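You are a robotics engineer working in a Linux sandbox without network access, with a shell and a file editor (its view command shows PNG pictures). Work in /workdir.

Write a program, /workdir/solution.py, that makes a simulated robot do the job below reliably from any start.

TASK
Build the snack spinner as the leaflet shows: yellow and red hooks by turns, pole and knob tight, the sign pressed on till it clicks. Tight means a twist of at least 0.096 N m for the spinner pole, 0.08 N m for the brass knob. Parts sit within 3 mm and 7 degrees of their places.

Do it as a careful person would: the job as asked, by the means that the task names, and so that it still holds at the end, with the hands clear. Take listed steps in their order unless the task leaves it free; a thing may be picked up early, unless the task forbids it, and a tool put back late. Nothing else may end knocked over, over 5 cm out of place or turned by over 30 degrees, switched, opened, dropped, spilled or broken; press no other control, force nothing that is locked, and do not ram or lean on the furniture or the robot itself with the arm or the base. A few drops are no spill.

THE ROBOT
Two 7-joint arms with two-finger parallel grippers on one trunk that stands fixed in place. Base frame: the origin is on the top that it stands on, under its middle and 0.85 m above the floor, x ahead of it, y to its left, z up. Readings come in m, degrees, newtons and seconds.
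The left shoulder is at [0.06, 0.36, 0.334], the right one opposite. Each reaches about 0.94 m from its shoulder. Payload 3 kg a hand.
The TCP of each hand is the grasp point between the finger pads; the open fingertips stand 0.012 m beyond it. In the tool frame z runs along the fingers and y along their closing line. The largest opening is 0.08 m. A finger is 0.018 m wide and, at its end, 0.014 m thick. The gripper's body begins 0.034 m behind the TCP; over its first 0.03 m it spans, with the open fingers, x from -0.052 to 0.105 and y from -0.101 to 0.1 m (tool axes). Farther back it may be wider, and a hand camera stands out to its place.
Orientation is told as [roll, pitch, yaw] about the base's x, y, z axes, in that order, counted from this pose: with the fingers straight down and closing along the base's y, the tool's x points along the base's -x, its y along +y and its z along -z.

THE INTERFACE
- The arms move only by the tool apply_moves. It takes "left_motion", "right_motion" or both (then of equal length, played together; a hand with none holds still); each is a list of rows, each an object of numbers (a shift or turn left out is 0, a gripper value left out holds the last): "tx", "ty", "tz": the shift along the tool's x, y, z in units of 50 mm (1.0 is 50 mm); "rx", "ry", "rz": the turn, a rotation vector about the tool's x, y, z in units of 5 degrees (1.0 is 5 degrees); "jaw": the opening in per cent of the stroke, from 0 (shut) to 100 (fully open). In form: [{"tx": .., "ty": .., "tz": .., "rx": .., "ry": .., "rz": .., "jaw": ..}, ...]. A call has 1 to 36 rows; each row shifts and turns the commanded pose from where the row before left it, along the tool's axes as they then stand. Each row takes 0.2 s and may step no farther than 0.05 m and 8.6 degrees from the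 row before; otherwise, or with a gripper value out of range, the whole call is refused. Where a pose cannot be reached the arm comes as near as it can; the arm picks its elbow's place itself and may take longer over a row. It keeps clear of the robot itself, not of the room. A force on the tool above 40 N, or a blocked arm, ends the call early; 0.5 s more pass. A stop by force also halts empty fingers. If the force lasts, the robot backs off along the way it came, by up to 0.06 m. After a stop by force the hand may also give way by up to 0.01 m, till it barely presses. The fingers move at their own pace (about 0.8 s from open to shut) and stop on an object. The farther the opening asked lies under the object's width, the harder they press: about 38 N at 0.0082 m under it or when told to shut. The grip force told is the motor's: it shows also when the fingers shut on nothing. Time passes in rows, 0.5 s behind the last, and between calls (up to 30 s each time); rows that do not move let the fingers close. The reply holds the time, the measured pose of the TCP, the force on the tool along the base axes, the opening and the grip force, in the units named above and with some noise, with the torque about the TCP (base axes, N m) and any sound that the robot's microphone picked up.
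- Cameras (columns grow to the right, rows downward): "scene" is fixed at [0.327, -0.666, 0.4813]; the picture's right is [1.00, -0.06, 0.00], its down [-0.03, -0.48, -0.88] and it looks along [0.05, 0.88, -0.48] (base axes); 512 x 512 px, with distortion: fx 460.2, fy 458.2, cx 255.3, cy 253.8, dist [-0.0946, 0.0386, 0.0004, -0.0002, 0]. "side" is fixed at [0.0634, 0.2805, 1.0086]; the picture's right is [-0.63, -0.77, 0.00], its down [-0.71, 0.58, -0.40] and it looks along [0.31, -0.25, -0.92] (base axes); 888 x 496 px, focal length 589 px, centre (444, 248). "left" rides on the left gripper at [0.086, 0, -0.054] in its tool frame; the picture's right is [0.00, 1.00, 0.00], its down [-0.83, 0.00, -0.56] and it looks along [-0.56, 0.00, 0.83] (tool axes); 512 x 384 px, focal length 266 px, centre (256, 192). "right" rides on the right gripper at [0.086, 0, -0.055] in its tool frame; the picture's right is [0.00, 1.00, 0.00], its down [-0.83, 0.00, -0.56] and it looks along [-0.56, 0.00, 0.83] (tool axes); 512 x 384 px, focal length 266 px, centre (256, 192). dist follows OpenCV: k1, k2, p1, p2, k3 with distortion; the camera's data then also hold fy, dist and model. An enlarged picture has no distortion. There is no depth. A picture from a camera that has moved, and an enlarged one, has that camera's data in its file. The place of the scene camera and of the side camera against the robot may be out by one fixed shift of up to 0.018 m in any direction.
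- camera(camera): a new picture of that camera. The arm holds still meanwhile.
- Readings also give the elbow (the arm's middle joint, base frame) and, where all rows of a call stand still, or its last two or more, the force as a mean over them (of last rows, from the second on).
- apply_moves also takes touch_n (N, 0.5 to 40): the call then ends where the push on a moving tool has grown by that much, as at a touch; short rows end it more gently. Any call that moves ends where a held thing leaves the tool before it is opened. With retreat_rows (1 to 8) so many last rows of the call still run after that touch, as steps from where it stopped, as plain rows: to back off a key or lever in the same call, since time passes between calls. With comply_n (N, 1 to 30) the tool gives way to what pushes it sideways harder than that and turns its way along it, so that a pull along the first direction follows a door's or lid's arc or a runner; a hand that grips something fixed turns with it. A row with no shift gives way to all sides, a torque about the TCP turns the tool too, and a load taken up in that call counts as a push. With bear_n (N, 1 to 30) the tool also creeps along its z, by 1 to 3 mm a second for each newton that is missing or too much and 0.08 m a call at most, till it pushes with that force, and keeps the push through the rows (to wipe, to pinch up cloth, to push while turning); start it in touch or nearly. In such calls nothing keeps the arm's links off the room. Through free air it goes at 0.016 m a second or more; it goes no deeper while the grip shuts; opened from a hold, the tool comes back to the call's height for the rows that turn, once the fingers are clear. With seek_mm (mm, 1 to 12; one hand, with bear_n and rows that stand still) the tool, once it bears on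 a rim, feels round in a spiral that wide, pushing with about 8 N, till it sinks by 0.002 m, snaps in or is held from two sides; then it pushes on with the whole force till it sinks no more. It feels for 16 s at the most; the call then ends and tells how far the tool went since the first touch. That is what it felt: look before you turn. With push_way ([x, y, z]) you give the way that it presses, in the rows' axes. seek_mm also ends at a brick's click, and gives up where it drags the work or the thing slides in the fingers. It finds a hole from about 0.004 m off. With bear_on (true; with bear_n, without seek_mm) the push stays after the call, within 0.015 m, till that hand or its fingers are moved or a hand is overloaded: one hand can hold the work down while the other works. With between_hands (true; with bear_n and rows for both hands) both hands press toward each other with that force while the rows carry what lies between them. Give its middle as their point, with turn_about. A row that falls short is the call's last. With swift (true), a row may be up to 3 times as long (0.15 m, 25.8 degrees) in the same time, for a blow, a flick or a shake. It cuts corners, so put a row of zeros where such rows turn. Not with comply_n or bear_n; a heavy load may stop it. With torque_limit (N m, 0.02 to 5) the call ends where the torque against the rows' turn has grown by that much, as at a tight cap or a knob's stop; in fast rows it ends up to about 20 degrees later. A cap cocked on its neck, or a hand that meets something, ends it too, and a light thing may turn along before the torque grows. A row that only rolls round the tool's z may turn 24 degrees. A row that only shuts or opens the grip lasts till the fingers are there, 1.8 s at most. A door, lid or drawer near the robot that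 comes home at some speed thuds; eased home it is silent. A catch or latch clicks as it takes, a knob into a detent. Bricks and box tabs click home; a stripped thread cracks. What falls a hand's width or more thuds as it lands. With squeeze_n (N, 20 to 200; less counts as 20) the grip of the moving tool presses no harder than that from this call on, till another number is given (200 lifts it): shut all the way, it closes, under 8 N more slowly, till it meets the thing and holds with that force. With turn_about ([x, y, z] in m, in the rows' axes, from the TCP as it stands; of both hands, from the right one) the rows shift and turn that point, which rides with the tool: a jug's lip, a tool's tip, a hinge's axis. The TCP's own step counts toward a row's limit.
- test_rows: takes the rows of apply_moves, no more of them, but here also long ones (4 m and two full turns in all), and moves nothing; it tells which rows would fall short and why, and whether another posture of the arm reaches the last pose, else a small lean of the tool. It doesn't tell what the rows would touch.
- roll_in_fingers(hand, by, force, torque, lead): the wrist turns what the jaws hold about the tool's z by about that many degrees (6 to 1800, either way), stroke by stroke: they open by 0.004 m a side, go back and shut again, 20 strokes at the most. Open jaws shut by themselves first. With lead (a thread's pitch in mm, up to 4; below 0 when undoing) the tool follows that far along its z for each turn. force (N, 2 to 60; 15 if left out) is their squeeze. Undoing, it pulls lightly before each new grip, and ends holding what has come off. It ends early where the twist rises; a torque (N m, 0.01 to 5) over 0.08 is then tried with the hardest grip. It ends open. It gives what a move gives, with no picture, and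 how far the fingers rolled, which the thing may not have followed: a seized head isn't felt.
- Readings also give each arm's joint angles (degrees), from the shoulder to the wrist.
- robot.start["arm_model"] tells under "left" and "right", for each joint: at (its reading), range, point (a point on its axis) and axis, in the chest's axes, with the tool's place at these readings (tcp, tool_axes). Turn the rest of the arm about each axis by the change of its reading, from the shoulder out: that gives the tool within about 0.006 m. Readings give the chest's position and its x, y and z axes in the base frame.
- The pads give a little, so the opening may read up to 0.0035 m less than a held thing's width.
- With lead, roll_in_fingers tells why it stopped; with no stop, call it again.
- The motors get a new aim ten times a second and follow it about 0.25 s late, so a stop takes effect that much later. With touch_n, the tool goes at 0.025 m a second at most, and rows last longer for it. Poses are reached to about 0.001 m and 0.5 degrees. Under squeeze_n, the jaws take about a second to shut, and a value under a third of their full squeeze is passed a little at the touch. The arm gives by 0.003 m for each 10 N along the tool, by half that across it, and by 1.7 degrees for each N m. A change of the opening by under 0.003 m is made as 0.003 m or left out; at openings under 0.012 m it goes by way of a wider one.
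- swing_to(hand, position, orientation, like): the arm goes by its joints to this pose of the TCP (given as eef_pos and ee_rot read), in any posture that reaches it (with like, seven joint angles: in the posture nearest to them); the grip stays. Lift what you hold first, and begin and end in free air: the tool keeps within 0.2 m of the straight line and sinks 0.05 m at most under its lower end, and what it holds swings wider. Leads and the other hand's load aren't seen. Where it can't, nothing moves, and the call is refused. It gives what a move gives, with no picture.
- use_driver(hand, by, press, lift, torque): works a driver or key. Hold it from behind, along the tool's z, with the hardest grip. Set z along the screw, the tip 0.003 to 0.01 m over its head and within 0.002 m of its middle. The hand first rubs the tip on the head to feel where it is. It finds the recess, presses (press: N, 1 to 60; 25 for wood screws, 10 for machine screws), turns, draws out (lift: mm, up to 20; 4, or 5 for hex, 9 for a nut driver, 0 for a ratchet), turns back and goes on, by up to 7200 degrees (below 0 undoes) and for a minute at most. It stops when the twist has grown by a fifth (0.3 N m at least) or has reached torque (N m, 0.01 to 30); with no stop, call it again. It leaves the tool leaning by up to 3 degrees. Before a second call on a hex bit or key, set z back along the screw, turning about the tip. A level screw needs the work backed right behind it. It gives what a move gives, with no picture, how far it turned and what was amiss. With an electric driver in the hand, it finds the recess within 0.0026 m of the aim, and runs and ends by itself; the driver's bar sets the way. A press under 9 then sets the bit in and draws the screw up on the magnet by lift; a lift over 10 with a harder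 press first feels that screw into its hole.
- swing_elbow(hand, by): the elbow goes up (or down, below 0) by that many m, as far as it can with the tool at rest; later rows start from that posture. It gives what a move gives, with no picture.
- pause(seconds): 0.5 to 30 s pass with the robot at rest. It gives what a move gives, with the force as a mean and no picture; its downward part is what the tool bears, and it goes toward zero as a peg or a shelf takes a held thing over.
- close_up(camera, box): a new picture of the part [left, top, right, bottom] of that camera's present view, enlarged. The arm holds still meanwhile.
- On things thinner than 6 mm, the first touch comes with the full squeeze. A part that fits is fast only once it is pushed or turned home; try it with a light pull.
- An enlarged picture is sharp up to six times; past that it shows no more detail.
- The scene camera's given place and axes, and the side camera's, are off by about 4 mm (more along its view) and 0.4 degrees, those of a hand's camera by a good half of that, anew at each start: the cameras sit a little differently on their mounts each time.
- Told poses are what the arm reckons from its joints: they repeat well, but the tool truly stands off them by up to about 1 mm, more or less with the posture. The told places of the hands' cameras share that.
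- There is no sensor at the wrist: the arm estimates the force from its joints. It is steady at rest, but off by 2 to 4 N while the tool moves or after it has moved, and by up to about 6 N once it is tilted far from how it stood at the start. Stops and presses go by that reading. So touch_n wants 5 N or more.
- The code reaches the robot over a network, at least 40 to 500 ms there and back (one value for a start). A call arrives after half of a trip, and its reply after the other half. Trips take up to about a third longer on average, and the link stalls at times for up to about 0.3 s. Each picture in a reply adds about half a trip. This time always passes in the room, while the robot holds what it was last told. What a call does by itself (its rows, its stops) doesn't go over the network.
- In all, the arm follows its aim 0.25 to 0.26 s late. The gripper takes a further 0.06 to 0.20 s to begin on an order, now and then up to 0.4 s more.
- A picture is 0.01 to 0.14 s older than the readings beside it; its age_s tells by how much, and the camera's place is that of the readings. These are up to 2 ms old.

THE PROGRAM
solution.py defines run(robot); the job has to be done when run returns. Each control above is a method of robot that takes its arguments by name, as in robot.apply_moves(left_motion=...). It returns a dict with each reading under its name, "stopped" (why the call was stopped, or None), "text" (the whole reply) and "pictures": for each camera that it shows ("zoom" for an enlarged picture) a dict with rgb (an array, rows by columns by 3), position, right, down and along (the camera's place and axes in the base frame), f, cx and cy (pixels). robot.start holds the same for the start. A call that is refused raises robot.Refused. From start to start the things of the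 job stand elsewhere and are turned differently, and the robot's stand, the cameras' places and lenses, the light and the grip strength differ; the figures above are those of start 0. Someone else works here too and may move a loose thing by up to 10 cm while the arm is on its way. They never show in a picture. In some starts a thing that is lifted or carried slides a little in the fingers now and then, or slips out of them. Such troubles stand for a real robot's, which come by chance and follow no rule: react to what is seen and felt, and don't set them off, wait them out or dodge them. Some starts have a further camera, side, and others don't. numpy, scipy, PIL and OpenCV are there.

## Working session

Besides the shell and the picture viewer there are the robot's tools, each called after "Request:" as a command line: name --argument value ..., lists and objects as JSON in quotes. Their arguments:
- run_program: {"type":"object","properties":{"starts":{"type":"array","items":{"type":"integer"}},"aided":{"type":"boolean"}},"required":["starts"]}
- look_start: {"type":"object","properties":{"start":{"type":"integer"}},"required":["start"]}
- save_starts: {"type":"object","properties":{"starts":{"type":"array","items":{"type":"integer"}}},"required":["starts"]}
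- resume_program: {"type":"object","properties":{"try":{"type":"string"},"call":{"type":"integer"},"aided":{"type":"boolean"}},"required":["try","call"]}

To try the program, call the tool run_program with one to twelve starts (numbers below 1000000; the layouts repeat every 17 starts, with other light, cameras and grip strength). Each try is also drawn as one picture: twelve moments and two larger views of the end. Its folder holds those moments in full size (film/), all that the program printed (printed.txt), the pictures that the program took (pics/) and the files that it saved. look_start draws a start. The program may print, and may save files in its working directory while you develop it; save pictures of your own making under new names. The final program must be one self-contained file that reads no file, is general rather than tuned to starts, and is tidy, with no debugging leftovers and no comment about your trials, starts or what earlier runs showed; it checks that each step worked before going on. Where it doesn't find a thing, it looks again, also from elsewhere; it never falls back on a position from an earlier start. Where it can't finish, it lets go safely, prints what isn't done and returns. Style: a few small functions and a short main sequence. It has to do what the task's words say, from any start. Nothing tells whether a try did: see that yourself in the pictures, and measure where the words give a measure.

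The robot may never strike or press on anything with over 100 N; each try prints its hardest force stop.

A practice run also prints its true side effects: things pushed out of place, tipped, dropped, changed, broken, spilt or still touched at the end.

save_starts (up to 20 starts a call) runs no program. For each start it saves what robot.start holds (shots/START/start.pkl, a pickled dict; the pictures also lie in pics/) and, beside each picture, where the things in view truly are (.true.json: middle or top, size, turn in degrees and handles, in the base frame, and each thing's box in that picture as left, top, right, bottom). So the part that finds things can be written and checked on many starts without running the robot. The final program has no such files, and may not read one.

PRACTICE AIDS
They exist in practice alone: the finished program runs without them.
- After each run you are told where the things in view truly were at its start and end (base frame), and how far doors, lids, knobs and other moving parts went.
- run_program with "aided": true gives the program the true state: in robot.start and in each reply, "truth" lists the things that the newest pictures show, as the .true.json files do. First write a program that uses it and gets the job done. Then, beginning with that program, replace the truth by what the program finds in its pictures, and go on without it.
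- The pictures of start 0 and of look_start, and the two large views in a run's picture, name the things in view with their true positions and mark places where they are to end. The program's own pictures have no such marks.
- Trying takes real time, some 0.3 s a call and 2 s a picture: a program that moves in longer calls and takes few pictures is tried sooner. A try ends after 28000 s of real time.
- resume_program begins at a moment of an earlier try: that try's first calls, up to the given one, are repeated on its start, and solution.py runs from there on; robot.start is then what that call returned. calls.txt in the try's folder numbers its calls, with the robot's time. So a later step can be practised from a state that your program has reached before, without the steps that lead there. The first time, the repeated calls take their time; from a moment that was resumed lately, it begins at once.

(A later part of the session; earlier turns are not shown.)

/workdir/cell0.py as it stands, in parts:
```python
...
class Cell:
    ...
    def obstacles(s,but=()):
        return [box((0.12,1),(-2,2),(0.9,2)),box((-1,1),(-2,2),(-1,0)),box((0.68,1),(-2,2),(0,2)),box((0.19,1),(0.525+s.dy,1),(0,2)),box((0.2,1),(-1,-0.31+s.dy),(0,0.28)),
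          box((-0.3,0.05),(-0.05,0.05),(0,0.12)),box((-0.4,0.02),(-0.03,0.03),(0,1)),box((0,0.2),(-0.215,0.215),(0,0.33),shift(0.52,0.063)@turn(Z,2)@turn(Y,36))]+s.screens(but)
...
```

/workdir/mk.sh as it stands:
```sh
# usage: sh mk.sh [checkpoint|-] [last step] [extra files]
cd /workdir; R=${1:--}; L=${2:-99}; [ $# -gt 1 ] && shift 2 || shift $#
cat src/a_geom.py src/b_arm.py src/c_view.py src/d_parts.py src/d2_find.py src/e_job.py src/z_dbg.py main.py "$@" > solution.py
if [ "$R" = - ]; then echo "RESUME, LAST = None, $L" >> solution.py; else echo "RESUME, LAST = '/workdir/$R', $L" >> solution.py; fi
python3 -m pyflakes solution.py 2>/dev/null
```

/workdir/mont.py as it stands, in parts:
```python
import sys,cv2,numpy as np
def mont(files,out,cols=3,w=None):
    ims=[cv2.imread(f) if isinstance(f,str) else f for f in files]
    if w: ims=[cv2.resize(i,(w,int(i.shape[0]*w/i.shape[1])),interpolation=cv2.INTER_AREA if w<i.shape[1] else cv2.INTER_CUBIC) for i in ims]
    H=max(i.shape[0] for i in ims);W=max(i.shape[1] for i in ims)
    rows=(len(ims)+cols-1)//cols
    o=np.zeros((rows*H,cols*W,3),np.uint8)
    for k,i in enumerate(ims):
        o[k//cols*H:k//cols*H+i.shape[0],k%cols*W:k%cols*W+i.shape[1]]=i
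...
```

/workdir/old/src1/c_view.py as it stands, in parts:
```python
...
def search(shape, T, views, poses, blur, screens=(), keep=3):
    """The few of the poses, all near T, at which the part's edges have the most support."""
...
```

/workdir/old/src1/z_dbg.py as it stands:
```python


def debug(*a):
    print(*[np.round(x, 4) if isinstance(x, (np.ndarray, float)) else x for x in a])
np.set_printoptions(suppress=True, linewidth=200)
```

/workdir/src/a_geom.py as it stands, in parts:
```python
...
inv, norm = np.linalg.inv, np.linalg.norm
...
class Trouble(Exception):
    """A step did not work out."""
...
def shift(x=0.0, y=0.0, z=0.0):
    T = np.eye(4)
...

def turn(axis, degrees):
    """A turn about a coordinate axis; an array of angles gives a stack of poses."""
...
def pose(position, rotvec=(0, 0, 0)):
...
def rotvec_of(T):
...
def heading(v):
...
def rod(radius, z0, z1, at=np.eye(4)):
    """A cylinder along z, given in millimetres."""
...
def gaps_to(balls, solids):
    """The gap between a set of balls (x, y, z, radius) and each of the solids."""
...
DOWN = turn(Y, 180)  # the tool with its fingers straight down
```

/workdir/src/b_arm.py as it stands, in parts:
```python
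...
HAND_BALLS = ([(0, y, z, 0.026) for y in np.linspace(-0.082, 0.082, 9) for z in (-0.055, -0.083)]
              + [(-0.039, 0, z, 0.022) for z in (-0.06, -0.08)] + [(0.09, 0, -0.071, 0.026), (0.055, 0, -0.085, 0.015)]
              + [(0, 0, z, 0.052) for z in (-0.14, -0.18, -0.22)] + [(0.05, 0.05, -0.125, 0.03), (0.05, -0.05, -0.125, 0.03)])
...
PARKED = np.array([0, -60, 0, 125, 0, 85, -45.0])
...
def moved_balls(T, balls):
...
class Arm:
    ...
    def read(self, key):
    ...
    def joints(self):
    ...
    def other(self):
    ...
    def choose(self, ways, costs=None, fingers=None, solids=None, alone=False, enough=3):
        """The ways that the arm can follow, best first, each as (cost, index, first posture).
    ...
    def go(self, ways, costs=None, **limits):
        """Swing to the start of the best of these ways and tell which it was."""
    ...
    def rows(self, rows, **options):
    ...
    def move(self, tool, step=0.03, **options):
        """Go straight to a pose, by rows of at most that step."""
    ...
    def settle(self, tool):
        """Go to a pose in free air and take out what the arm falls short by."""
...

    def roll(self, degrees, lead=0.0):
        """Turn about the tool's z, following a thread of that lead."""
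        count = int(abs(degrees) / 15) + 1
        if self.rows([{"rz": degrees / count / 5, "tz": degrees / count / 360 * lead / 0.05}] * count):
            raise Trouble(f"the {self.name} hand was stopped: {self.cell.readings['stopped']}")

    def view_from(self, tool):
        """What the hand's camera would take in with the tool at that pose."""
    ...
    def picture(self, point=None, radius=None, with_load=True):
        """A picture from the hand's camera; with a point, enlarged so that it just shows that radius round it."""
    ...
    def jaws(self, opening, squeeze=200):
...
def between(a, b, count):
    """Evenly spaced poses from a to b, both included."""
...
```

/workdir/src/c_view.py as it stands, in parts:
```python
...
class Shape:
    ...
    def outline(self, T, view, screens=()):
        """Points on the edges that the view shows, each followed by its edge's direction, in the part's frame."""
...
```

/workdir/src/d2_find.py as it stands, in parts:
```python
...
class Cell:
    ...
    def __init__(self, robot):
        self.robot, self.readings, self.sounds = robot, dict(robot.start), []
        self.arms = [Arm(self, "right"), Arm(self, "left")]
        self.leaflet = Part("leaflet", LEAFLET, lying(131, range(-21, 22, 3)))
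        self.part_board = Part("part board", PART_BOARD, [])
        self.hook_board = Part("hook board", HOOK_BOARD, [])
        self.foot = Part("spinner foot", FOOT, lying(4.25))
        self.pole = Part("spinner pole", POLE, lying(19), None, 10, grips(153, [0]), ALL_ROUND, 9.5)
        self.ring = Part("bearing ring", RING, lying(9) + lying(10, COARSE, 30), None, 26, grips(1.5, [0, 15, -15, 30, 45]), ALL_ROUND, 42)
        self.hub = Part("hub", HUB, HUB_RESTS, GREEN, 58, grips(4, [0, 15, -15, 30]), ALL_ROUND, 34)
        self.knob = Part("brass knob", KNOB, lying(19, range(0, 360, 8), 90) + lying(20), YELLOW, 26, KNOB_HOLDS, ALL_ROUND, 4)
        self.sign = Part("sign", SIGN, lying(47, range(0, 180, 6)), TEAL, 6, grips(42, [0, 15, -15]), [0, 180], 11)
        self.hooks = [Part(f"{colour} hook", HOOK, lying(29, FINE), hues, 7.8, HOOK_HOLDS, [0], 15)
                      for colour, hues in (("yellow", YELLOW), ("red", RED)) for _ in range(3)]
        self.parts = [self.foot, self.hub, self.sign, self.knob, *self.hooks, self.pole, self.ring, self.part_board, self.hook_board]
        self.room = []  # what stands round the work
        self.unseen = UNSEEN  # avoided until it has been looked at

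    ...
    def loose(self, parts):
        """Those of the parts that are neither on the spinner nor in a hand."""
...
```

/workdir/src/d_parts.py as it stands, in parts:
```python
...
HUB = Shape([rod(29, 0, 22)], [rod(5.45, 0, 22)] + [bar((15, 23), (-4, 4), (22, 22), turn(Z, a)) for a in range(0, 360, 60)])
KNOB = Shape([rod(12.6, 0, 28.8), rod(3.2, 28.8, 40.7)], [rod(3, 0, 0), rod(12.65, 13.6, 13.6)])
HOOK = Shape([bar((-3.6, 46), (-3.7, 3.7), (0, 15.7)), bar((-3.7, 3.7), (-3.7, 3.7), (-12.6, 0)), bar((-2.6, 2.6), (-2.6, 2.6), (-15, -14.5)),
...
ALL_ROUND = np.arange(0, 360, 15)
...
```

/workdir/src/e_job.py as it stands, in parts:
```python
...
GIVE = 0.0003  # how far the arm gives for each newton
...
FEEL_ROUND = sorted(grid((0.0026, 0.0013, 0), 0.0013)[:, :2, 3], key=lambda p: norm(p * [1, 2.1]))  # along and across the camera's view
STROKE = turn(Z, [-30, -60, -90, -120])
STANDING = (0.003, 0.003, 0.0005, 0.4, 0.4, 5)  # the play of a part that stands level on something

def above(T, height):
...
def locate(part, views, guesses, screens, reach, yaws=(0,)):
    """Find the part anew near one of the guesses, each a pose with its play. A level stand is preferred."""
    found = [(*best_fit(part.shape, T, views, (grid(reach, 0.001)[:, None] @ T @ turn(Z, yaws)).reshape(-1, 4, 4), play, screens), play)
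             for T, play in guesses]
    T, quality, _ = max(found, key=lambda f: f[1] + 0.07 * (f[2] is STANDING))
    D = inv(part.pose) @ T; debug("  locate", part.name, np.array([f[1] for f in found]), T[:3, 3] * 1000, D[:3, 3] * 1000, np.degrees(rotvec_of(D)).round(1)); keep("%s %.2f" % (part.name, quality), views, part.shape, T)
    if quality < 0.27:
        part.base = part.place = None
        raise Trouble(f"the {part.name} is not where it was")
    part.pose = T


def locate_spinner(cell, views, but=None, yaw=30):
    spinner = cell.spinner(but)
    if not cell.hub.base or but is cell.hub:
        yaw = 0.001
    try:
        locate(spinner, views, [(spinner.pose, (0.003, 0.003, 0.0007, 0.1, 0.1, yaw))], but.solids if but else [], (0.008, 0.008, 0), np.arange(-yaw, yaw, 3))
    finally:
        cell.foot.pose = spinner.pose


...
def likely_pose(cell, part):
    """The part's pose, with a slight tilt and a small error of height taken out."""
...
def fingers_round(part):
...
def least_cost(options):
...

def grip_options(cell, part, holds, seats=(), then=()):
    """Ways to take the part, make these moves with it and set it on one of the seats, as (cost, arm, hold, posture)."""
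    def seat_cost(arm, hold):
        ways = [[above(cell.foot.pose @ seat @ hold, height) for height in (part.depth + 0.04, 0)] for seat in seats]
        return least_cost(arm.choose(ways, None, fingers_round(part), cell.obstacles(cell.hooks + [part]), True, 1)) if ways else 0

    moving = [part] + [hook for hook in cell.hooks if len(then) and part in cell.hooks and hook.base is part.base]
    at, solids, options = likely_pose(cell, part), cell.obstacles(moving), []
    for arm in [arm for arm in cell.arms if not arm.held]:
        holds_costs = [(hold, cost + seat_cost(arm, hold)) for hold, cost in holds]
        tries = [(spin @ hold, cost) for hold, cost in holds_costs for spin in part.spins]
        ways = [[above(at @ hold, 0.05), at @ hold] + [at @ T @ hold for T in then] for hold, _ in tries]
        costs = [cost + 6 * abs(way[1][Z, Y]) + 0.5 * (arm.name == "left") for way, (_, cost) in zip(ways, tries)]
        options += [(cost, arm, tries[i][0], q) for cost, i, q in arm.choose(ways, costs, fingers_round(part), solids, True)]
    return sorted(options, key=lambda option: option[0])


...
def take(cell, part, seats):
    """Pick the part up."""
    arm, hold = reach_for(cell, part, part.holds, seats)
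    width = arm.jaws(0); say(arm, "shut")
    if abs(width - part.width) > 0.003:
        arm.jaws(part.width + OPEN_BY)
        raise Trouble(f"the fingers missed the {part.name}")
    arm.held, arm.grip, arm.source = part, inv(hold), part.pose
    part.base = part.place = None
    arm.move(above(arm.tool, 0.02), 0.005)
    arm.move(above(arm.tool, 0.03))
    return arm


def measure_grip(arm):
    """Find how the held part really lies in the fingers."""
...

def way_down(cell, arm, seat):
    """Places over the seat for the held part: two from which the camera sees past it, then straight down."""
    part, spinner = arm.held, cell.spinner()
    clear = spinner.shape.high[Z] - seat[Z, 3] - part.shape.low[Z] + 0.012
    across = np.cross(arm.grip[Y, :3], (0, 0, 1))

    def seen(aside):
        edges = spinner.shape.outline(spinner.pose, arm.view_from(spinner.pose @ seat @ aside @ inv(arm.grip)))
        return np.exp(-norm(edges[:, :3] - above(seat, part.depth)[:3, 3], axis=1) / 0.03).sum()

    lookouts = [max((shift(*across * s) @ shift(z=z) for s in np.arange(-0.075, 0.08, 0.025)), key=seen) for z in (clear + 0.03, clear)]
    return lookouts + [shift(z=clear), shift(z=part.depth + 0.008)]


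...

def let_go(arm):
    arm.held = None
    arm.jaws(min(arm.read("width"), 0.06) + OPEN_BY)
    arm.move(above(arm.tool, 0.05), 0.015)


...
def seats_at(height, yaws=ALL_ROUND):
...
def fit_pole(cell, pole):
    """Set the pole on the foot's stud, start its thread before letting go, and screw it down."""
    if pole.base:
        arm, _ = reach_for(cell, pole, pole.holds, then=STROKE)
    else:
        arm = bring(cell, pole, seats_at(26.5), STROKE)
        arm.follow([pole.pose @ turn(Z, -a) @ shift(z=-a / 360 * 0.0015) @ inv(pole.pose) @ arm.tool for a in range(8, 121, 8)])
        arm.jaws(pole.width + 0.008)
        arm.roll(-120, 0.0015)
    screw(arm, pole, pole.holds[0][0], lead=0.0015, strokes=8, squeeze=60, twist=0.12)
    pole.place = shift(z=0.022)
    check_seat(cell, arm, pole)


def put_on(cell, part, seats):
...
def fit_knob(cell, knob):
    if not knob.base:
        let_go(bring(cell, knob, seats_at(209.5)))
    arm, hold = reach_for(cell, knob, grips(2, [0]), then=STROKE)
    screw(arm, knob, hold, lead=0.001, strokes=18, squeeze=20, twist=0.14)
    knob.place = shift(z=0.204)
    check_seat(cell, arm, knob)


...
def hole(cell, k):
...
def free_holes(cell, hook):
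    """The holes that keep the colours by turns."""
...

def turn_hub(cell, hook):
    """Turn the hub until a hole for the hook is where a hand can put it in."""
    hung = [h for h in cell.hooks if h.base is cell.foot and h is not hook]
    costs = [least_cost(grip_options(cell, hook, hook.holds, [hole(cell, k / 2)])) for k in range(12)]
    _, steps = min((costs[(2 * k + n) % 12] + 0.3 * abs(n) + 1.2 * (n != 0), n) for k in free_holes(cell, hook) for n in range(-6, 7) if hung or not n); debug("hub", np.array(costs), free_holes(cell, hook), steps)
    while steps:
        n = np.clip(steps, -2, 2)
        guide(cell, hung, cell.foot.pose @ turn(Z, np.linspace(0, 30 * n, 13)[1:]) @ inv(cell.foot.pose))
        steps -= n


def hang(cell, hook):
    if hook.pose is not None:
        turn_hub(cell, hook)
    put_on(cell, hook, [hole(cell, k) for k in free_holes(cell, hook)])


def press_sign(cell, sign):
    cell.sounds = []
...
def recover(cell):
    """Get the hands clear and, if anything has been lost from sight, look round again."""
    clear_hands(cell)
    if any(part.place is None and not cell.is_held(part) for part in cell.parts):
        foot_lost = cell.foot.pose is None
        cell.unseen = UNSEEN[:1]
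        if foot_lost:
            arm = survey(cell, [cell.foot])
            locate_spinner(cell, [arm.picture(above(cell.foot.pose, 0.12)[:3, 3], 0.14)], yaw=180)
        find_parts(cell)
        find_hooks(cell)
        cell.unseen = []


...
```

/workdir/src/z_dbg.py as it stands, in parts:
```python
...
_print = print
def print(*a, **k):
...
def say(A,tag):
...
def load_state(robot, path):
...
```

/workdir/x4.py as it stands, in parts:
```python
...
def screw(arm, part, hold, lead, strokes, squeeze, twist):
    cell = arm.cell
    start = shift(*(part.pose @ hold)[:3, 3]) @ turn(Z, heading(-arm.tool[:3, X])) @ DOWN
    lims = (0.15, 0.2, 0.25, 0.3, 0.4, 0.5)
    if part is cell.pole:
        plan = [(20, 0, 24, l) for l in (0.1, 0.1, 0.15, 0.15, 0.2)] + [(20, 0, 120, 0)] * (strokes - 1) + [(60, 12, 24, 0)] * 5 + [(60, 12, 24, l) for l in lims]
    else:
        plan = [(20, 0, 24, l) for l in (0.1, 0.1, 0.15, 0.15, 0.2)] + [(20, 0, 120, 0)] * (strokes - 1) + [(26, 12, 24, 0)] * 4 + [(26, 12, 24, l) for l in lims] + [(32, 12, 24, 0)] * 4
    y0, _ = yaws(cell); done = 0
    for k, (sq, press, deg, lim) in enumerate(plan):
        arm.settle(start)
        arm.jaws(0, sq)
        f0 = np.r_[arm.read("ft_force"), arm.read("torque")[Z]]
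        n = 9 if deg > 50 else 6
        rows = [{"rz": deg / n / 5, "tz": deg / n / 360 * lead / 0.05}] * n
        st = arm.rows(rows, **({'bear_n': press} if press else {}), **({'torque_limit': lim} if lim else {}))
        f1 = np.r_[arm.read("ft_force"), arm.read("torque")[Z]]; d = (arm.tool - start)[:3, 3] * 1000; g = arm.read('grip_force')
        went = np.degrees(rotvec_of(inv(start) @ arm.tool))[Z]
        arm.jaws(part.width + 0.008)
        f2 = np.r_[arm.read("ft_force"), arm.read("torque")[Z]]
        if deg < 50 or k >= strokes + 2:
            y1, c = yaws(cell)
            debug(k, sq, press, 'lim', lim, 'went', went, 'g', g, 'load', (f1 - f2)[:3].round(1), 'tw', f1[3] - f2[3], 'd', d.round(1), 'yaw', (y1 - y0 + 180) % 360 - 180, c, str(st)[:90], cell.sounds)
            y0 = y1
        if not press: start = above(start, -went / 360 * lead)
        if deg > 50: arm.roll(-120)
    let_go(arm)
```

View /tmp/m.png

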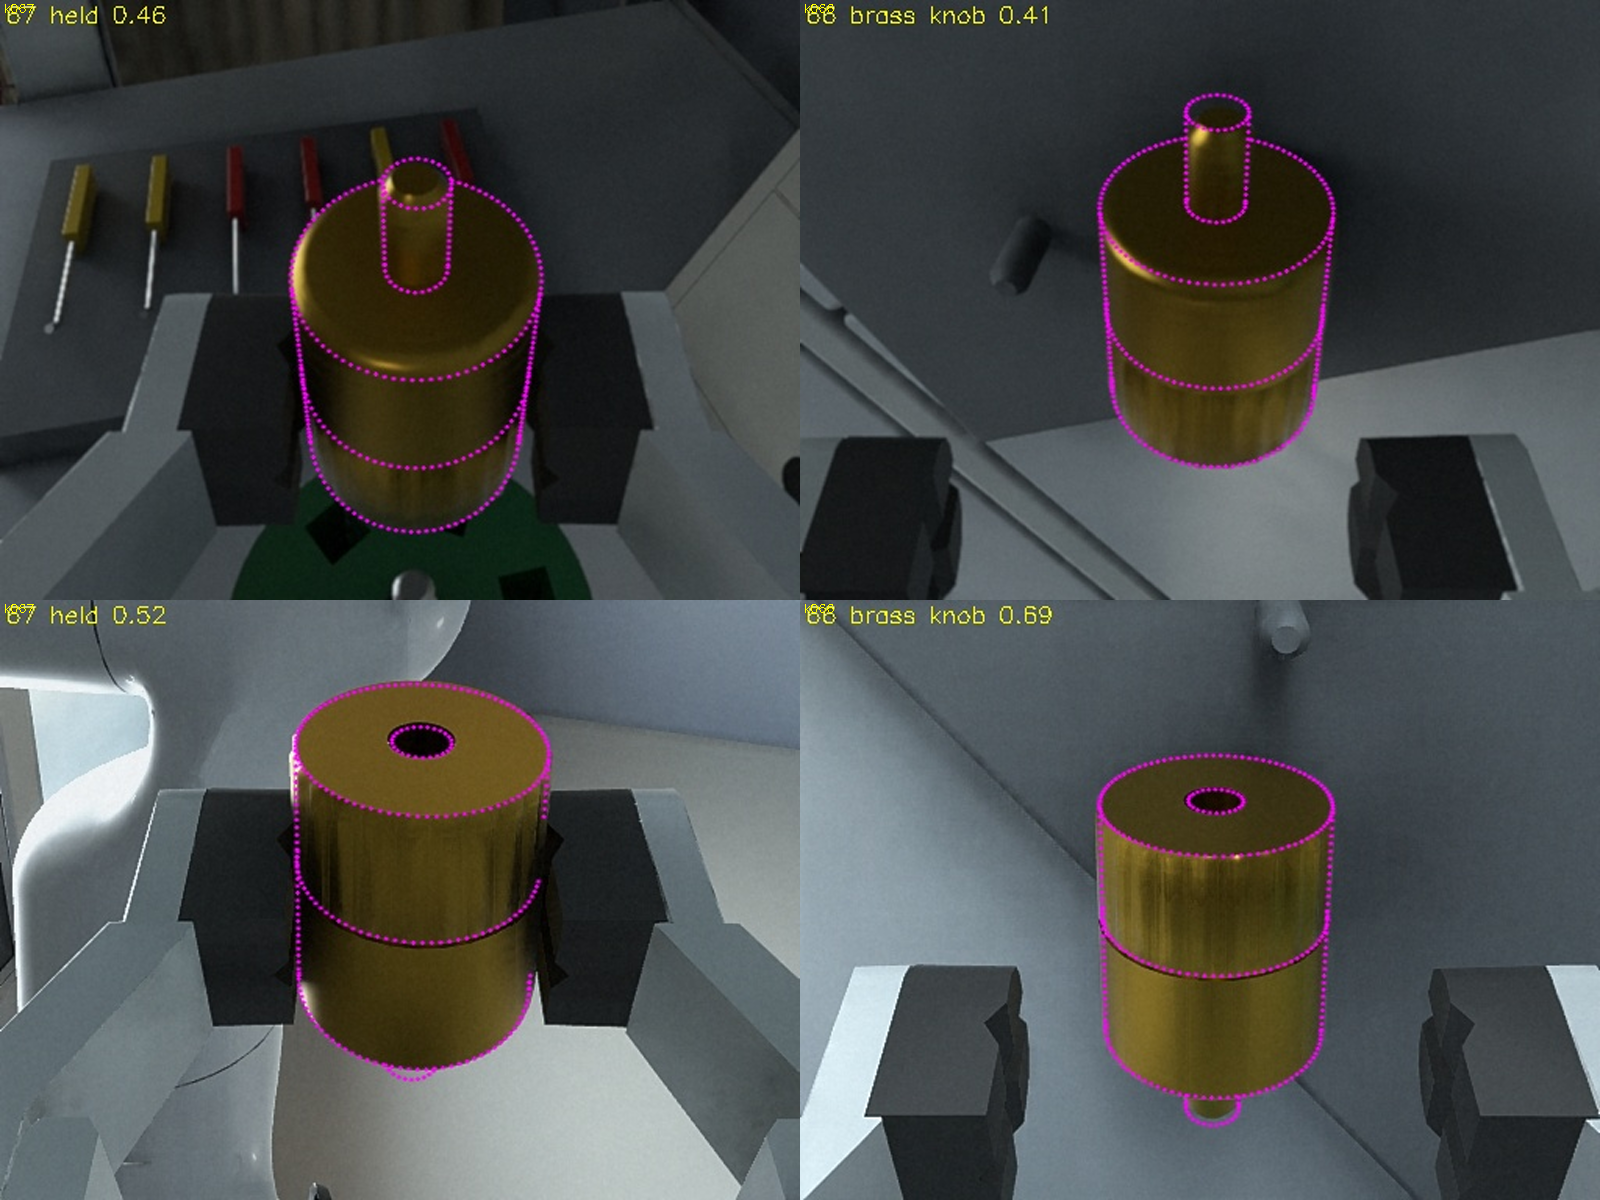

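```bash
cd /workdir && python3 - <<'E'
import glob,re,collections,numpy as np
Q=collections.defaultdict(list)
for f in sorted(glob.glob('runs/05[3-7]*/log.txt')):
    for l in open(f):
        m=re.match(r'\s+locate ([a-z ]+) \[([^\]]*)\]',l)
        if m: Q[m[1]].append((max(map(float,m[2].split())),f[5:16]))
        m=re.match(r'\s+held ([a-z ]+) ([\d.]+)',l)
        if m: Q['held '+m[1]].append((float(m[2]),f[5:16]))
for k,v in Q.items():
    v.sort(); print(k,len(v),np.percentile([a for a,_ in v],[5,50,95]).round(2),v[:4])
E
```

```text
spinner pole 68 [0.45 0.56 0.65] [(0.11, '053_start55'), (0.44, '054_start66'), (0.45, '053_start57'), (0.45, '053_start57')]
held spinner pole 38 [0.41 0.55 0.6 ] [(0.39, '056_start63'), (0.39, '057_start63'), (0.41, '054_start63'), (0.47, '057_start52')]
spinner 424 [0.51 0.64 0.82] [(0.26, '057_start52'), (0.45, '053_start59'), (0.45, '053_start59'), (0.46, '053_start56')]
bearing ring 68 [0.48 0.68 0.77] [(0.42, '057_start64'), (0.45, '054_start64'), (0.45, '056_start64'), (0.47, '057_start64')]
held bearing ring 38 [0.59 0.68 0.74] [(0.42, '053_start61'), (0.58, '054_start66'), (0.59, '054_start68'), (0.59, '056_start64')]
hub 52 [0.75 0.83 0.89] [(0.12, '054_start66'), (0.68, '054_start64'), (0.74, '053_start57'), (0.75, '057_start63')]
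held hub 34 [0.59 0.81 0.85] [(0.4, '054_start64'), (0.54, '053_start62'), (0.61, '053_start58'), (0.63, '053_start59')]
brass knob 88 [0.37 0.48 0.69] [(0.24, '054_start63'), (0.3, '054_start63'), (0.33, '054_start63'), (0.35, '053_start56')]
held brass knob 76 [0.32 0.46 0.6 ] [(0.24, '053_start57'), (0.26, '053_start57'), (0.28, '054_start67'), (0.32, '053_start57')]
red hook 104 [0.51 0.6  0.68] [(0.48, '053_start56'), (0.49, '053_start56'), (0.49, '054_start64'), (0.49, '054_start64')]
yellow hook 118 [0.48 0.61 0.68] [(0.37, '053_start56'), (0.37, '053_start56'), (0.41, '053_start56'), (0.41, '053_start61')]
held yellow hook 67 [0.43 0.61 0.73] [(0.33, '053_start58'), (0.38, '053_start58'), (0.4, '053_start58'), (0.42, '053_start58')]
held red hook 68 [0.34 0.64 0.75] [(0.3, '053_start58'), (0.32, '053_start58'), (0.33, '053_start58'), (0.34, '053_start58')]
sign 26 [0.46 0.54 0.64] [(0.46, '053_start56'), (0.46, '053_start57'), (0.46, '053_start57'), (0.47, '053_start62')]
held sign 111 [0.44 0.54 0.57] [(0.29, '053_start62'), (0.38, '053_start56'), (0.4, '053_start57'), (0.42, '053_start59')]
```

```bash
cd /workdir && grep -A14 "checkpoint 10" runs/054_start67/log.txt | cut -c1-200; grep "^hub\|^grip.*hook\|guided" runs/054_start67/log.txt | cut -c1-150
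```

```text
== checkpoint 10 call 761 t 1021.4
hub [3.32 5.23 5.56 5.45 5.36 4.33 3.13 2.9  2.87 2.85 2.83 2.92] [1, 3] 0
grip red hook left 3.13 tilt 30.0 [ 50.   2. -47. 162. -65.  32. -33.] t 1035.2
  locate red hook [0.57] [390.57 403.21  21.01] [ 0.43 -2.48  0.01] [0.  0.  0.5]
  locate red hook [0.67] [390.76 401.95  20.99] [ 1.24  0.31 -0.01] [ 0.  -0.1 -0.3]
  shut t=1042 [388.7 383.5  38.4] F [-3.1 -0.1  0.2] w 6.8 g 38.2 | None | 
!! red hook: the left arm finds no way to where it is needed
!! red hook: the left arm finds no way to where it is needed
!! red hook: the left arm finds no way to where it is needed
!! red hook: the left arm finds no way to where it is needed
!! red hook: the left arm finds no way to where it is needed
!! FAILED gave up at the red hook
grip red hook left 1.54 tilt 0.0 [  2.   6.  -4. 158.   2.  16. -97.] t 693.5
  guided t=704 [474.4 376.9  34.5] F [-3.1 -0.6  2.5] w 12.3 g 1.5 | None | 
hub [2.81 3.17 3.15 3.2  3.45 3.07 2.56 2.26 2.19 2.18 2.2  2.42] [0, 1, 2, 3, 4, 5] 0
grip yellow hook left 2.81 tilt 15.0 [  7.   4. -11. 159. -45.  20. -57.] t 741.2
hub [4.1  4.23 4.43 4.48 4.75 4.12 3.88 3.81 3.82 3.86 3.9  3.99] [0, 2] 0
grip yellow hook right 4.1 tilt 15.0 [ 71.  56.   0.  74.   5.  36. -17.] t 810.4
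hub [5.54 5.79 6.18 6.82 7.11 6.04 5.72 5.44 5.4  5.3  5.23 5.32] [2] 0
grip yellow hook right 7.11 tilt 15.0 [  64.   55.   13.   77.  -12.   35. -185.] t 883.0
hub [2.68 3.97 4.68 4.94 4.35 3.42 2.33 2.05 2.02 2.02 2.07 2.28] [1, 3, 5] 0
grip red hook left 2.07 tilt 15.0 [ 10.   9. -12. 151. -34.  24. -57.] t 963.2
hub [3.32 5.23 5.56 5.45 5.36 4.33 3.13 2.9  2.87 2.85 2.83 2.92] [1, 3] 0
grip red hook left 3.13 tilt 30.0 [ 50.   2. -47. 162. -65.  32. -33.] t 1035.2
```

```bash
cd /workdir && cat > g.py <<'E'
exec(open('off.py').read())
def debug(*a): _print(*a)
c,_=load_state(None,'runs/054_start67/ck10.pkl')
hook=c.hooks[4]; seats=[hole(c,k) for k in free_holes(c,hook)]
t=time.time(); opts=grip_options(c,hook,hook.holds,seats); _print(time.time()-t)
for cost,arm,hold,q in opts: _print(round(cost,2),arm.name,[i for i,(h,_) in enumerate(hook.holds) if np.allclose(h,hold)],q.round())
_print('foot',c.foot.pose[:3,3],'holes',[round(heading((c.foot.pose@s)[:3,0])) for s in seats])
cost,arm,hold,q=opts[0]
c.readings[arm.name+'_joint angles']=q; c.readings[arm.name+'_width']=0.007
c.readings[arm.other.name+'_joint angles']=PARKED
hook.base=hook.place=None
for i,(hold,_) in enumerate(hook.holds):
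    arm.held,arm.grip=hook,inv(hold)
    stops=way_down(c,arm,seats[0])
    ways=[[c.foot.pose@seat@T@inv(arm.grip) for T in [*stops,np.eye(4)]] for seat in seats]
    solids=c.obstacles(); out=[]
    for way in ways:
        steps = np.array([way[0]] + [T for a, b in itertools.pairwise(way) for T in list(between(a, b, 3))[1:]])
        hg=gaps_to(moved_balls(steps, HAND_BALLS), solids); fg=gaps_to(moved_balls(steps, fingers_round(hook)), solids)
        out.append((round(hg.min()*1000,1),round(fg.min()*1000,1),int(fg.min(1).argmin())))
    _print(i,[s[:3,3].round(3) for s in stops[:2]],out,[(round(a,2),b) for a,b,_ in arm.choose(ways,None,fingers_round(hook))])
E
python3 g.py
```

```text
0.14504051208496094
3.13 left [3] [ 50.   2. -47. 162. -65.  32. -33.]
3.26 left [1] [ 94.  15. -86. 169.   0.  11. -89.]
3.89 left [7] [ 94.  16. -85. 168.   6.  11.  87.]
foot [0.24657757 0.10146769 0.00021457] holes [104, -136]
0 [array([0. , 0. , 0.1]), array([0.  , 0.  , 0.07])] [(np.float64(17.8), np.float64(2.6), 12), (np.float64(17.1), np.float64(2.6), 12)] [(np.float64(1.96), np.int64(1)), (np.float64(3.35), np.int64(0))]
1 [array([0.05, 0.  , 0.1 ]), array([0.05, 0.  , 0.07])] [(np.float64(29.6), np.float64(6.1), 12), (np.float64(29.3), np.float64(6.1), 12)] [(np.float64(0.64), np.int64(1))]
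2 [array([-0.025,  0.   ,  0.1  ]), array([0.  , 0.  , 0.07])] [(np.float64(7.3), np.float64(3.8), 12), (np.float64(6.8), np.float64(3.8), 12)] [(np.float64(3.31), np.int64(1)), (np.float64(3.51), np.int64(0))]
3 [array([0.05, 0.  , 0.1 ]), array([0.05, 0.  , 0.07])] [(np.float64(27.5), np.float64(7.0), 12), (np.float64(26.9), np.float64(7.0), 12)] []
4 [array([-0.075,  0.   ,  0.1  ]), array([-0.025,  0.   ,  0.07 ])] [(np.float64(-2.8), np.float64(5.1), 12), (np.float64(-2.9), np.float64(5.1), 12)] []
5 [array([-0.075,  0.   ,  0.1  ]), array([-0.075,  0.   ,  0.07 ])] [(np.float64(10.4), np.float64(2.6), 12), (np.float64(10.3), np.float64(2.6), 12)] [(np.float64(2.79), np.int64(1)), (np.float64(3.3), np.int64(0))]
6 [array([-0.075,  0.   ,  0.1  ]), array([-0.075,  0.   ,  0.07 ])] [(np.float64(4.0), np.float64(3.8), 12), (np.float64(4.4), np.float64(3.8), 12)] [(np.float64(3.47), np.int64(0)), (np.float64(3.83), np.int64(1))]
7 [array([-0. ,  0. ,  0.1]), array([-0.05,  0.  ,  0.07])] [(np.float64(22.2), np.float64(6.1), 12), (np.float64(22.0), np.float64(6.1), 12)] [(np.float64(1.31), np.int64(1))]
8 [array([-0.05,  0.  ,  0.1 ]), array([-0.05,  0.  ,  0.07])] [(np.float64(-2.8), np.float64(5.1), 12), (np.float64(-2.9), np.float64(5.1), 12)] []
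9 [array([-0.025,  0.   ,  0.1  ]), array([-0.05,  0.  ,  0.07])] [(np.float64(27.5), np.float64(7.0), 12), (np.float64(26.9), np.float64(7.0), 12)] []
```

```bash
cd /workdir && grep -A3 "hub is not where" runs/054_start66/log.txt | cut -c1-150; grep -A3 "pole is not where" runs/053_start55/log.txt | cut -c1-150; cat > solution.py <<'E'
import cv2, numpy as np
def run(robot):
    s = robot.start
    print({k: s[k] for k in s if k.startswith('left_')})
    r = robot.camera(camera='scene')
    cv2.imwrite('my_scene.png', r['pictures']['scene']['rgb'][:, :, ::-1])
    for t in r.get('truth', []): print(t['name'], t.get('centre'), t.get('yaw'))
E
```

```text
!! hub: the hub is not where it was
  look hub [1.02] [434.  11.  11.   0.]
  look sign [0.7] [ 427. -150.   37.    1.]
  look brass knob [0.36 0.24 0.65] [166. -11.  18.  91.]
!! spinner pole: the spinner pole is not where it was
!! FAILED gave up at the spinner pole
```

Request:
resume_program --try "054_start66" --call 666 --aided true

```text
start 66: the program ran to its end; ended at 982 s after 1 calls; force stops 0; side effects: spinner hook5 is still touched; picture: runs/058_start66/film.png
truly, at the start (base frame, m): spinner foot middle [0.301, 0.13, 0.018], turned -178.0 degrees; bearing ring middle [0.464, -0.165, 0.01], turned -122.0 degrees; spinner hub middle [0.357, -0.055, 0.017], turned -41.0 degrees; yellow hook middle [0.258, 0.363, 0.023], turned -92.0 degrees; yellow hook middle [0.298, 0.361, 0.023], turned -92.0 degrees; red hook middle [0.338, 0.36, 0.023], turned -92.0 degrees; red hook middle [0.378, 0.359, 0.023], turned -92.0 degrees; yellow hook middle [0.418, 0.357, 0.023], turned -92.0 degrees; red hook middle [0.458, 0.356, 0.023], turned -92.0 degrees; spinner pole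 middle [0.361, -0.192, 0.106], turned -93.0 degrees; brass knob middle [0.163, -0.01, 0.013], turned -44.0 degrees; snack sign middle [0.424, -0.15, 0.042], turned -93.0 degrees; spinner leaflet middle [0.627, 0.13, 0.133], turned -86.0 degrees; right curtain middle [0.176, 0.723, 0.359], slid to 0.6446 (shut 0.0, open 0.806); hook board middle [0.358, 0.355, 0.011], turned -92.0 degrees; bean packet middle [0.18, 0.59, 0.06], turned -90.0 degrees
truly, at the end (base frame, m): 
truly, parts that move: right curtain slides from 0 (shut) to 806 (open) mm: 644.6 at the start, 644.6 to 644.6 on the way, 644.6 at the end
{'left_eef_pos': [0.362, 0.0659, 0.3169], 'left_ee_rot': [0.0, 16.5, -46.2], 'left_ft_force': [3.5, -0.2, 0.0], 'left_torque': [0.05, 0.37, 0.03], 'left_width': 0.0068, 'left_grip_force': 35.4, 'left_joint angles': [45.2, -10.8, -0.7, 130.7, -0.6, 76.7, -1.4], 'left_elbow': [0.0762, 0.345, 0.6599]}
```

```bash
cd /workdir && python3 - <<'E'
import glob,re,collections,numpy as np
for f in sorted(glob.glob('runs/05[3-4]*/log.txt')):
    k=None; n=collections.Counter()
    for l in open(f):
        if l.startswith('== check'): k=int(l.split()[2])
        if l.startswith('  down'): n[k]+=1
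    print(f[5:16],[n[i] for i in (0,1,2,3,6,7,8,9,10,11,12)])
E
grep -A40 "checkpoint 12" runs/053_start59/log.txt | cut -c1-140 | head -50
```

```text
053_start55 [1, 0, 0, 0, 0, 0, 0, 0, 0, 0, 0]
053_start56 [1, 1, 1, 2, 1, 1, 1, 1, 1, 1, 75]
053_start57 [1, 1, 1, 3, 1, 1, 1, 1, 1, 1, 1]
053_start58 [1, 1, 1, 5, 1, 1, 5, 1, 5, 3, 8]
053_start59 [1, 2, 1, 3, 1, 1, 1, 1, 1, 1, 1]
053_start60 [1, 1, 0, 0, 0, 0, 0, 0, 0, 0, 0]
053_start61 [1, 1, 1, 1, 1, 1, 1, 5, 1, 1, 1]
053_start62 [1, 1, 1, 1, 1, 1, 1, 1, 1, 3, 4]
054_start63 [1, 1, 1, 1, 0, 0, 0, 0, 0, 0, 0]
054_start64 [1, 1, 1, 1, 1, 1, 1, 1, 1, 1, 1]
054_start65 [1, 1, 1, 1, 1, 2, 1, 1, 1, 1, 1]
054_start66 [1, 1, 1, 1, 0, 0, 0, 0, 0, 0, 0]
054_start67 [1, 1, 1, 1, 1, 2, 1, 1, 0, 0, 0]
054_start68 [1, 1, 1, 1, 1, 1, 2, 1, 1, 1, 1]
== checkpoint 12 call 944 t 1253.5
grip sign right 2.65 tilt 15.0 [ 39.  10.  -4. 146.  41.  19. -89.] t 1271.4
  locate sign [0.54 0.42] [453.1  -97.75   9.17] [ 0.07  0.97 -0.83] [0.8 1.  0.2]
  locate sign [0.51 0.45] [453.78 -97.86  10.01] [ 0.65 -0.69 -0.13] [-0.6 -1.   0.2]
  shut t=1283 [454.4 -98.2  65.7] F [ 1.3 -1.9  0.6] w 5.9 g 42.8 | None | 
  at [ 41.  10.  18. 105.  13.  66. -97.] [25.    0.   53.18] [25.    0.   23.18] t 1289.4
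  held sign 0.43 [ 1.44 -0.   -1.34] [-0.4  0.8 -0.2]
  locate spinner [0.49] [363.97 164.59  -0.16] [ 0.53 -0.94 -0.28] [-0.   0.   0.3]
  held sign 0.42 [ 0.05 -0.08 -0.2 ] [ 0.  -0.2 -0.1]
  locate spinner [0.48] [363.92 164.81  -0.49] [-0.05  0.22 -0.33] [ 0.  -0.   0.1]
    0.1,0.2,13.4(0) 0.7,-0.8,8.5(-1) 0.5,-0.8,2.7(-0) 0.8,-0.3,2.1(7) 0.5,-0.6,2.2(5) 0.8,-0.3,2.1(7)
  down t=1331 [362.5 164.2 290.1] F [ 1.6 -0.8  4.5] w 5.9 g 43.2 | None | 
  bear 10 t=1333 [362.3 164.6 290. ] F [ 1.5 -1.3  9.6] w 5.9 g 42.8 | None | 
  bear 15 t=1334 [363.  164.9 288.8] F [ 2.5 -1.3 12.2] w 5.9 g 43.2 | None | heard: snap
  locate spinner [0.53] [363.92 164.7   -0.78] [ 0.   -0.12 -0.29] [-0.   0.  -0.1]
  locate sign [0.5] [362.72 164.37 233.11] [0.32 0.24 0.38] [ 0.1  0.1 -0.5]
== checkpoint 13 call 993 t 1336.9
!! DONE
```

```bash
cd /workdir && cp -r src old/src_057 && python3 - <<'E'
import re
def sub(f,a,b,n=1):
    s=open(f).read(); assert s.count(a)==n,(f,a,s.count(a)); open(f,'w').write(s.replace(a,b))
def subfun(f,name,new):
    s=open(f).read(); m=re.search(r'^def %s\(.*?(?=^\S)'%name,s,re.S|re.M); m=re.search(r'^def %s\(.*?\n(?=\n\n\S)'%name,s,re.S|re.M); open(f,'w').write(s[:m.start()]+new.lstrip('\n')+s[m.end():])
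J='src/e_job.py'
sub('src/b_arm.py','''    def roll(self, degrees, lead=0.0):
        """Turn about the tool's z, following a thread of that lead."""
        count = int(abs(degrees) / 15) + 1
        if self.rows([{"rz": degrees / count / 5, "tz": degrees / count / 360 * lead / 0.05}] * count):''','''    def roll(self, degrees, lead=0.0, **options):
        """Turn about the tool's z, following a thread of that lead."""
        count = int(abs(degrees) / 40) + 6
        if self.rows([{"rz": degrees / count / 5, "tz": degrees / count / 360 * lead / 0.05}] * count, **options):''')
sub('src/d2_find.py','KNOB_HOLDS, ALL_ROUND, 4)','KNOB_HOLDS, ALL_ROUND, 5)')
sub('src/d_parts.py','rod(3.2, 28.8, 40.7)]','rod(3.2, 28.8, 39.4), rod(2.2, 39.4, 40.4)]')
sub(J,'if quality < 0.27:','if quality < 0.22:')
sub(J,'def locate_spinner(cell, views, but=None, yaw=30):','def locate_spinner(cell, views, but=None, yaw=30, reach=0.008):')
sub(J,'(0.008, 0.008, 0), np.arange(-yaw','(reach, reach, 0), np.arange(-yaw')
sub(J,'0.14)], yaw=180)','0.14)], yaw=180, reach=0.004)')
sub(J,'''        ways = [[above(cell.foot.pose @ seat @ hold, height) for height in (part.depth + 0.04, 0)] for seat in seats]
        return least_cost(arm.choose(ways, None, fingers_round(part), cell.obstacles(cell.hooks + [part]), True, 1)) if ways else 0
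''','''        ways = [[cell.foot.pose @ seat @ T @ hold for T in way_down(cell, part, seat)] for seat in seats]
        return least_cost(arm.choose(ways, None, fingers_round(part), cell.obstacles([part]), True, 1)) if ways else 0
''')
sub(J,'''def grip_options(''','''def way_down(cell, part, seat):
    """Places for the part over its seat: well clear of the spinner, just clear of it, near the rim, and home."""
    clear = cell.spinner().shape.high[Z] - seat[Z, 3] - part.shape.low[Z] + 0.012
    return [shift(z=z) for z in (clear + 0.03, clear, part.depth + 0.008, 0)]


def grip_options(''')
s=open(J).read(); a=s.index('def way_down(cell, arm, seat)'); b=s.index('def let_go(')
s=s[:a]+'''def lookouts(cell, arm, seat):
    """Two places for the held part, high and low, from which the camera sees past it to the seat."""
    part, spinner = arm.held, cell.spinner()
    across = np.cross(arm.grip[Y, :3], (0, 0, 1))

    def seen(aside):
        edges = spinner.shape.outline(spinner.pose, arm.view_from(spinner.pose @ seat @ aside @ inv(arm.grip)))
        return np.exp(-norm(edges[:, :3] - above(seat, part.depth)[:3, 3], axis=1) / 0.03).sum()

    return [max((shift(*across * s) @ T for s in np.arange(-0.075, 0.08, 0.025)), key=seen) for T in way_down(cell, part, seat)[:2]]


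def line_up(cell, arm, seats, then):
    """Bring the held part just over one of the seats, looking at both on the way; tell which seat it is."""
    def tool(T):
        return cell.foot.pose @ T @ inv(arm.grip)

    part, views = arm.held, []
    straight = way_down(cell, part, seats[0])
    plans = [(seat, first + straight[1:]) for first in (lookouts(cell, arm, seats[0]), straight[:2]) for seat in seats]
    ways = [[tool(seat @ T) for T in [*stops, *then]] for seat, stops in plans]
    seat, stops = plans[arm.go(ways, np.repeat([0, 5], len(seats)), fingers=fingers_round(part))]
    debug("  at", arm.joints.round(), stops[0][:3, 3] * 1000, stops[1][:3, 3] * 1000, "t", cell.readings["time_s"])
    for k, T in enumerate(stops[:4]):
        if k in (0, 3):
            measure_grip(arm)
        arm.move(tool(seat @ T))
        views.append(arm.picture(above(cell.foot.pose @ seat, part.depth)[:3, 3], 0.04))
        if k in (1, 3):
            locate_spinner(cell, views)
    return seat


def lower(arm, seat):
    """Steer the held part down until it meets something; tell how high over the seat that is."""
    free, depth, log = arm.push, arm.held.depth, []
    while True:
        x, y, height = (arm.tool @ arm.grip - seat)[:3, 3]; log.append((x * 1000, y * 1000, height * 1000, arm.push - free))
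        if arm.push - free > 7 or height < -0.005:
            break
        steer = -0.8 * (height > depth - 0.001)
        arm.move(shift(steer * x, steer * y, -0.003 if 0.004 < height < depth - 0.004 else -0.0015) @ arm.tool)
    debug("   ", " ".join("%.1f,%.1f,%.1f(%.0f)" % tuple(e) for e in log[4:-2:3] + log[-2:]))
    arm.move(above(arm.tool, (arm.push - free) * GIVE)); say(arm, "down")
    return height


def bring(cell, part, seats, then=()):
    """Set the part on one of the seats, which are given in the foot's frame. The fingers stay shut on it."""
    arm = next((arm for arm in cell.arms if arm.held is part), None) or take(cell, part, seats)
    seat = line_up(cell, arm, seats, then)
    across = arm.tool[:3, Y] * [1, 1, 0]
    for a, b in FEEL_ROUND:
        aim = shift(*a * np.cross(across, (0, 0, 1)) + b * across) @ cell.foot.pose @ seat
        if part.depth < 0.006:  # too shallow to judge by sight, so feel first how high the rim is
            aim = above(aim, lower(arm, shift(*0.005 * across) @ aim) - part.depth)
            arm.move(above(arm.tool, 0.007))
        if lower(arm, aim) < max(0.55 * part.depth, part.depth - 0.01):
            arm.held, part.base, part.place = None, cell.foot, seat.copy()
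            return arm
        arm.move(above(arm.tool, 0.005))
        measure_grip(arm)
    raise Trouble(f"the {part.name} does not go on to the spinner")


'''+s[b:]
open(J,'w').write(s)
subfun(J,'screw','''
def stroke(arm, part, hold, degrees, lead, squeeze, **options):
    """Turn the part by that much, open the fingers and turn back; tell the twist that was on them."""
    arm.settle(shift(*(part.pose @ hold)[:3, 3]) @ turn(Z, heading(-arm.tool[:3, X])) @ DOWN)
    arm.jaws(0, squeeze)
    arm.roll(degrees, lead, **options)
    loaded = arm.read("torque")[Z]
    arm.jaws(part.width + 0.008)
    twist = loaded - arm.read("torque")[Z]
    arm.roll(-degrees)
    return twist


def screw(arm, part, hold, lead, level, squeeze):
    """Run the part down its thread to that level, then tighten it until the fingers slip on it with enough twist.

    The last strokes are short and press on the part, so that the foot neither turns nor wanders.
    """
    while part.place[Z, 3] > level + lead / 20:
        stroke(arm, part, hold, 120, lead, 20)
        part.place[Z, 3] -= lead / 3
    part.place[Z, 3], twists = level, []
    for k in range(30):
        twists.append(stroke(arm, part, hold, 24, lead, squeeze + 2 * max(0, k - 6), bear_n=12))
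        if any(np.mean(twists[-n:]) > TIGHT + 2.5 * TWIST_NOISE / n ** 0.5 for n in range(4, k + 2)):
            debug("  twists", np.array(twists), arm.cell.sounds)
            return let_go(arm)
    debug("  twists", np.array(twists), arm.cell.sounds)
    raise Trouble(f"the {part.name} does not get tight")
''')
sub(J,'STANDING = (','TIGHT, TWIST_NOISE = 0.096, 0.06  # in N m: the twist wanted, and the scatter of one reading of it\nSTANDING = (')
sub(J,'''        arm.roll(-120, 0.0015)
    screw(arm, pole, pole.holds[0][0], lead=0.0015, strokes=8, squeeze=60, twist=0.12)
    pole.place = shift(z=0.022)
''','''        arm.roll(-120)
        pole.place[Z, 3] -= 0.0005
    screw(arm, pole, pole.holds[0][0], lead=0.0015, level=0.022, squeeze=60)
    pole.place = shift(z=0.022)
''')
sub(J,'''    screw(arm, knob, hold, lead=0.001, strokes=18, squeeze=20, twist=0.14)''','''    screw(arm, knob, hold, lead=0.001, level=0.204, squeeze=20)''')
sub(J,'seats_at(209.5)','seats_at(210)')
sub(J,'''    arm.held, arm.grip, arm.source = part, inv(hold), part.pose
''','''    if part.base is cell.hook_board:  # a hook that is wedged askew in its hole would lift the board
        part.place = part.place @ turn(Z, np.clip(-heading(part.place[:3, X]), -4, 4)); debug("  square", np.degrees(rotvec_of(inv(arm.tool) @ part.pose @ hold)))
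        arm.move(part.pose @ hold)
    arm.held, arm.grip, arm.source = part, inv(hold), part.pose
''')
subfun(J,'turn_hub','''
def turn_hub(cell, hook, seats):
    """Turn the hub, by a hook that hangs on it, until one of the seats is where a hand can put this hook in."""
    hung, home, costs = [h for h in cell.hooks if h.base is cell.foot], cell.foot.pose, {}
    for steps in range(-6, 7) if hung else [0]:
        cell.foot.pose = home @ turn(Z, 30 * steps)
        costs[steps] = least_cost(grip_options(cell, hook, hook.holds, seats)) + 0.3 * abs(steps) + 1.2 * (steps != 0)
    cell.foot.pose, steps = home, min(costs, key=costs.get); debug("hub", np.array(list(costs.values())), steps)
    while steps:
        n = np.clip(steps, -2, 2)
        guide(cell, hung, cell.foot.pose @ turn(Z, np.linspace(0, 30 * n, 13)[1:]) @ inv(cell.foot.pose))
        steps -= n
''')
subfun(J,'hang','''
def hang(cell, hook):
    seats = [hole(cell, k) for k in free_holes(cell, hook)]
    if hook in cell.loose(cell.hooks):
        turn_hub(cell, hook, seats)
    put_on(cell, hook, seats)
''')
E
grep -n "def way_down" src/e_job.py; sh mk.sh; python3 -c "import ast;ast.parse(open('/workdir/solution.py').read())"; cat > g.py <<'E'
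exec(open('off.py').read())
def debug(*a): _print(*a)
c,_=load_state(None,'runs/054_start67/ck10.pkl')
hook=c.hooks[4]; seats=[hole(c,k) for k in free_holes(c,hook)]
t=time.time(); opts=grip_options(c,hook,hook.holds,seats); _print(time.time()-t)
for cost,arm,hold,q in opts: _print(round(cost,2),arm.name,[i for i,(h,_) in enumerate(hook.holds) if np.allclose(h,hold)],q.round())
def guide(*a): _print('guide')
t=time.time(); turn_hub(c,hook,seats); _print(time.time()-t)
E
python3 g.py
```

```text
80:def way_down(cell, part, seat):
0.8570718765258789
3.24 left [3] [ 50.   2. -47. 162. -65.  32. -33.]
3.28 left [1] [ 94.  15. -86. 169.   0.  11. -89.]
4.03 left [7] [ 94.  16. -85. 168.   6.  11.  87.]
hub [5.88347535 5.56080624 5.25536951 5.12217322 5.23669705 5.92701013 3.23987828 4.47258887 4.69835411 4.9741628  5.62492058 5.65698597 5.88347535] 0
11.331136703491211
```

```bash
cd /workdir && python3 - <<'E'
def sub(f,a,b,n=1):
    s=open(f).read(); assert s.count(a)==n,(f,a,s.count(a)); open(f,'w').write(s.replace(a,b))
J='src/e_job.py'
sub(J,'''        ways = [[cell.foot.pose @ seat @ T @ hold for T in way_down(cell, part, seat)] for seat in seats]
        return least_cost(arm.choose(ways, None, fingers_round(part), cell.obstacles([part]), True, 1)) if ways else 0
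''','''        ways = [[cell.foot.pose @ seat @ T @ hold for T in stops] for seat in seats]
        return least_cost(arm.choose(ways, None, fingers_round(part), solids, True, 1)) if ways else 0
''')
sub(J,'''    at, solids, options = likely_pose(cell, part), cell.obstacles(moving), []
''','''    at, solids, options = likely_pose(cell, part), cell.obstacles(moving), []
    stops = way_down(cell, part, seats[0]) if seats else []
''')
E
python3 g.py; sh mk.sh
```

```text
0.3037750720977783
3.24 left [3] [ 50.   2. -47. 162. -65.  32. -33.]
3.28 left [1] [ 94.  15. -86. 169.   0.  11. -89.]
4.03 left [7] [ 94.  16. -85. 168.   6.  11.  87.]
hub [5.88347535 5.56080624 5.25536951 5.12217322 5.23669705 5.92700912 3.23988907 4.47259206 4.69836979 4.97416796 5.62492058 5.65698597 5.88347535] 0
4.563869476318359
```

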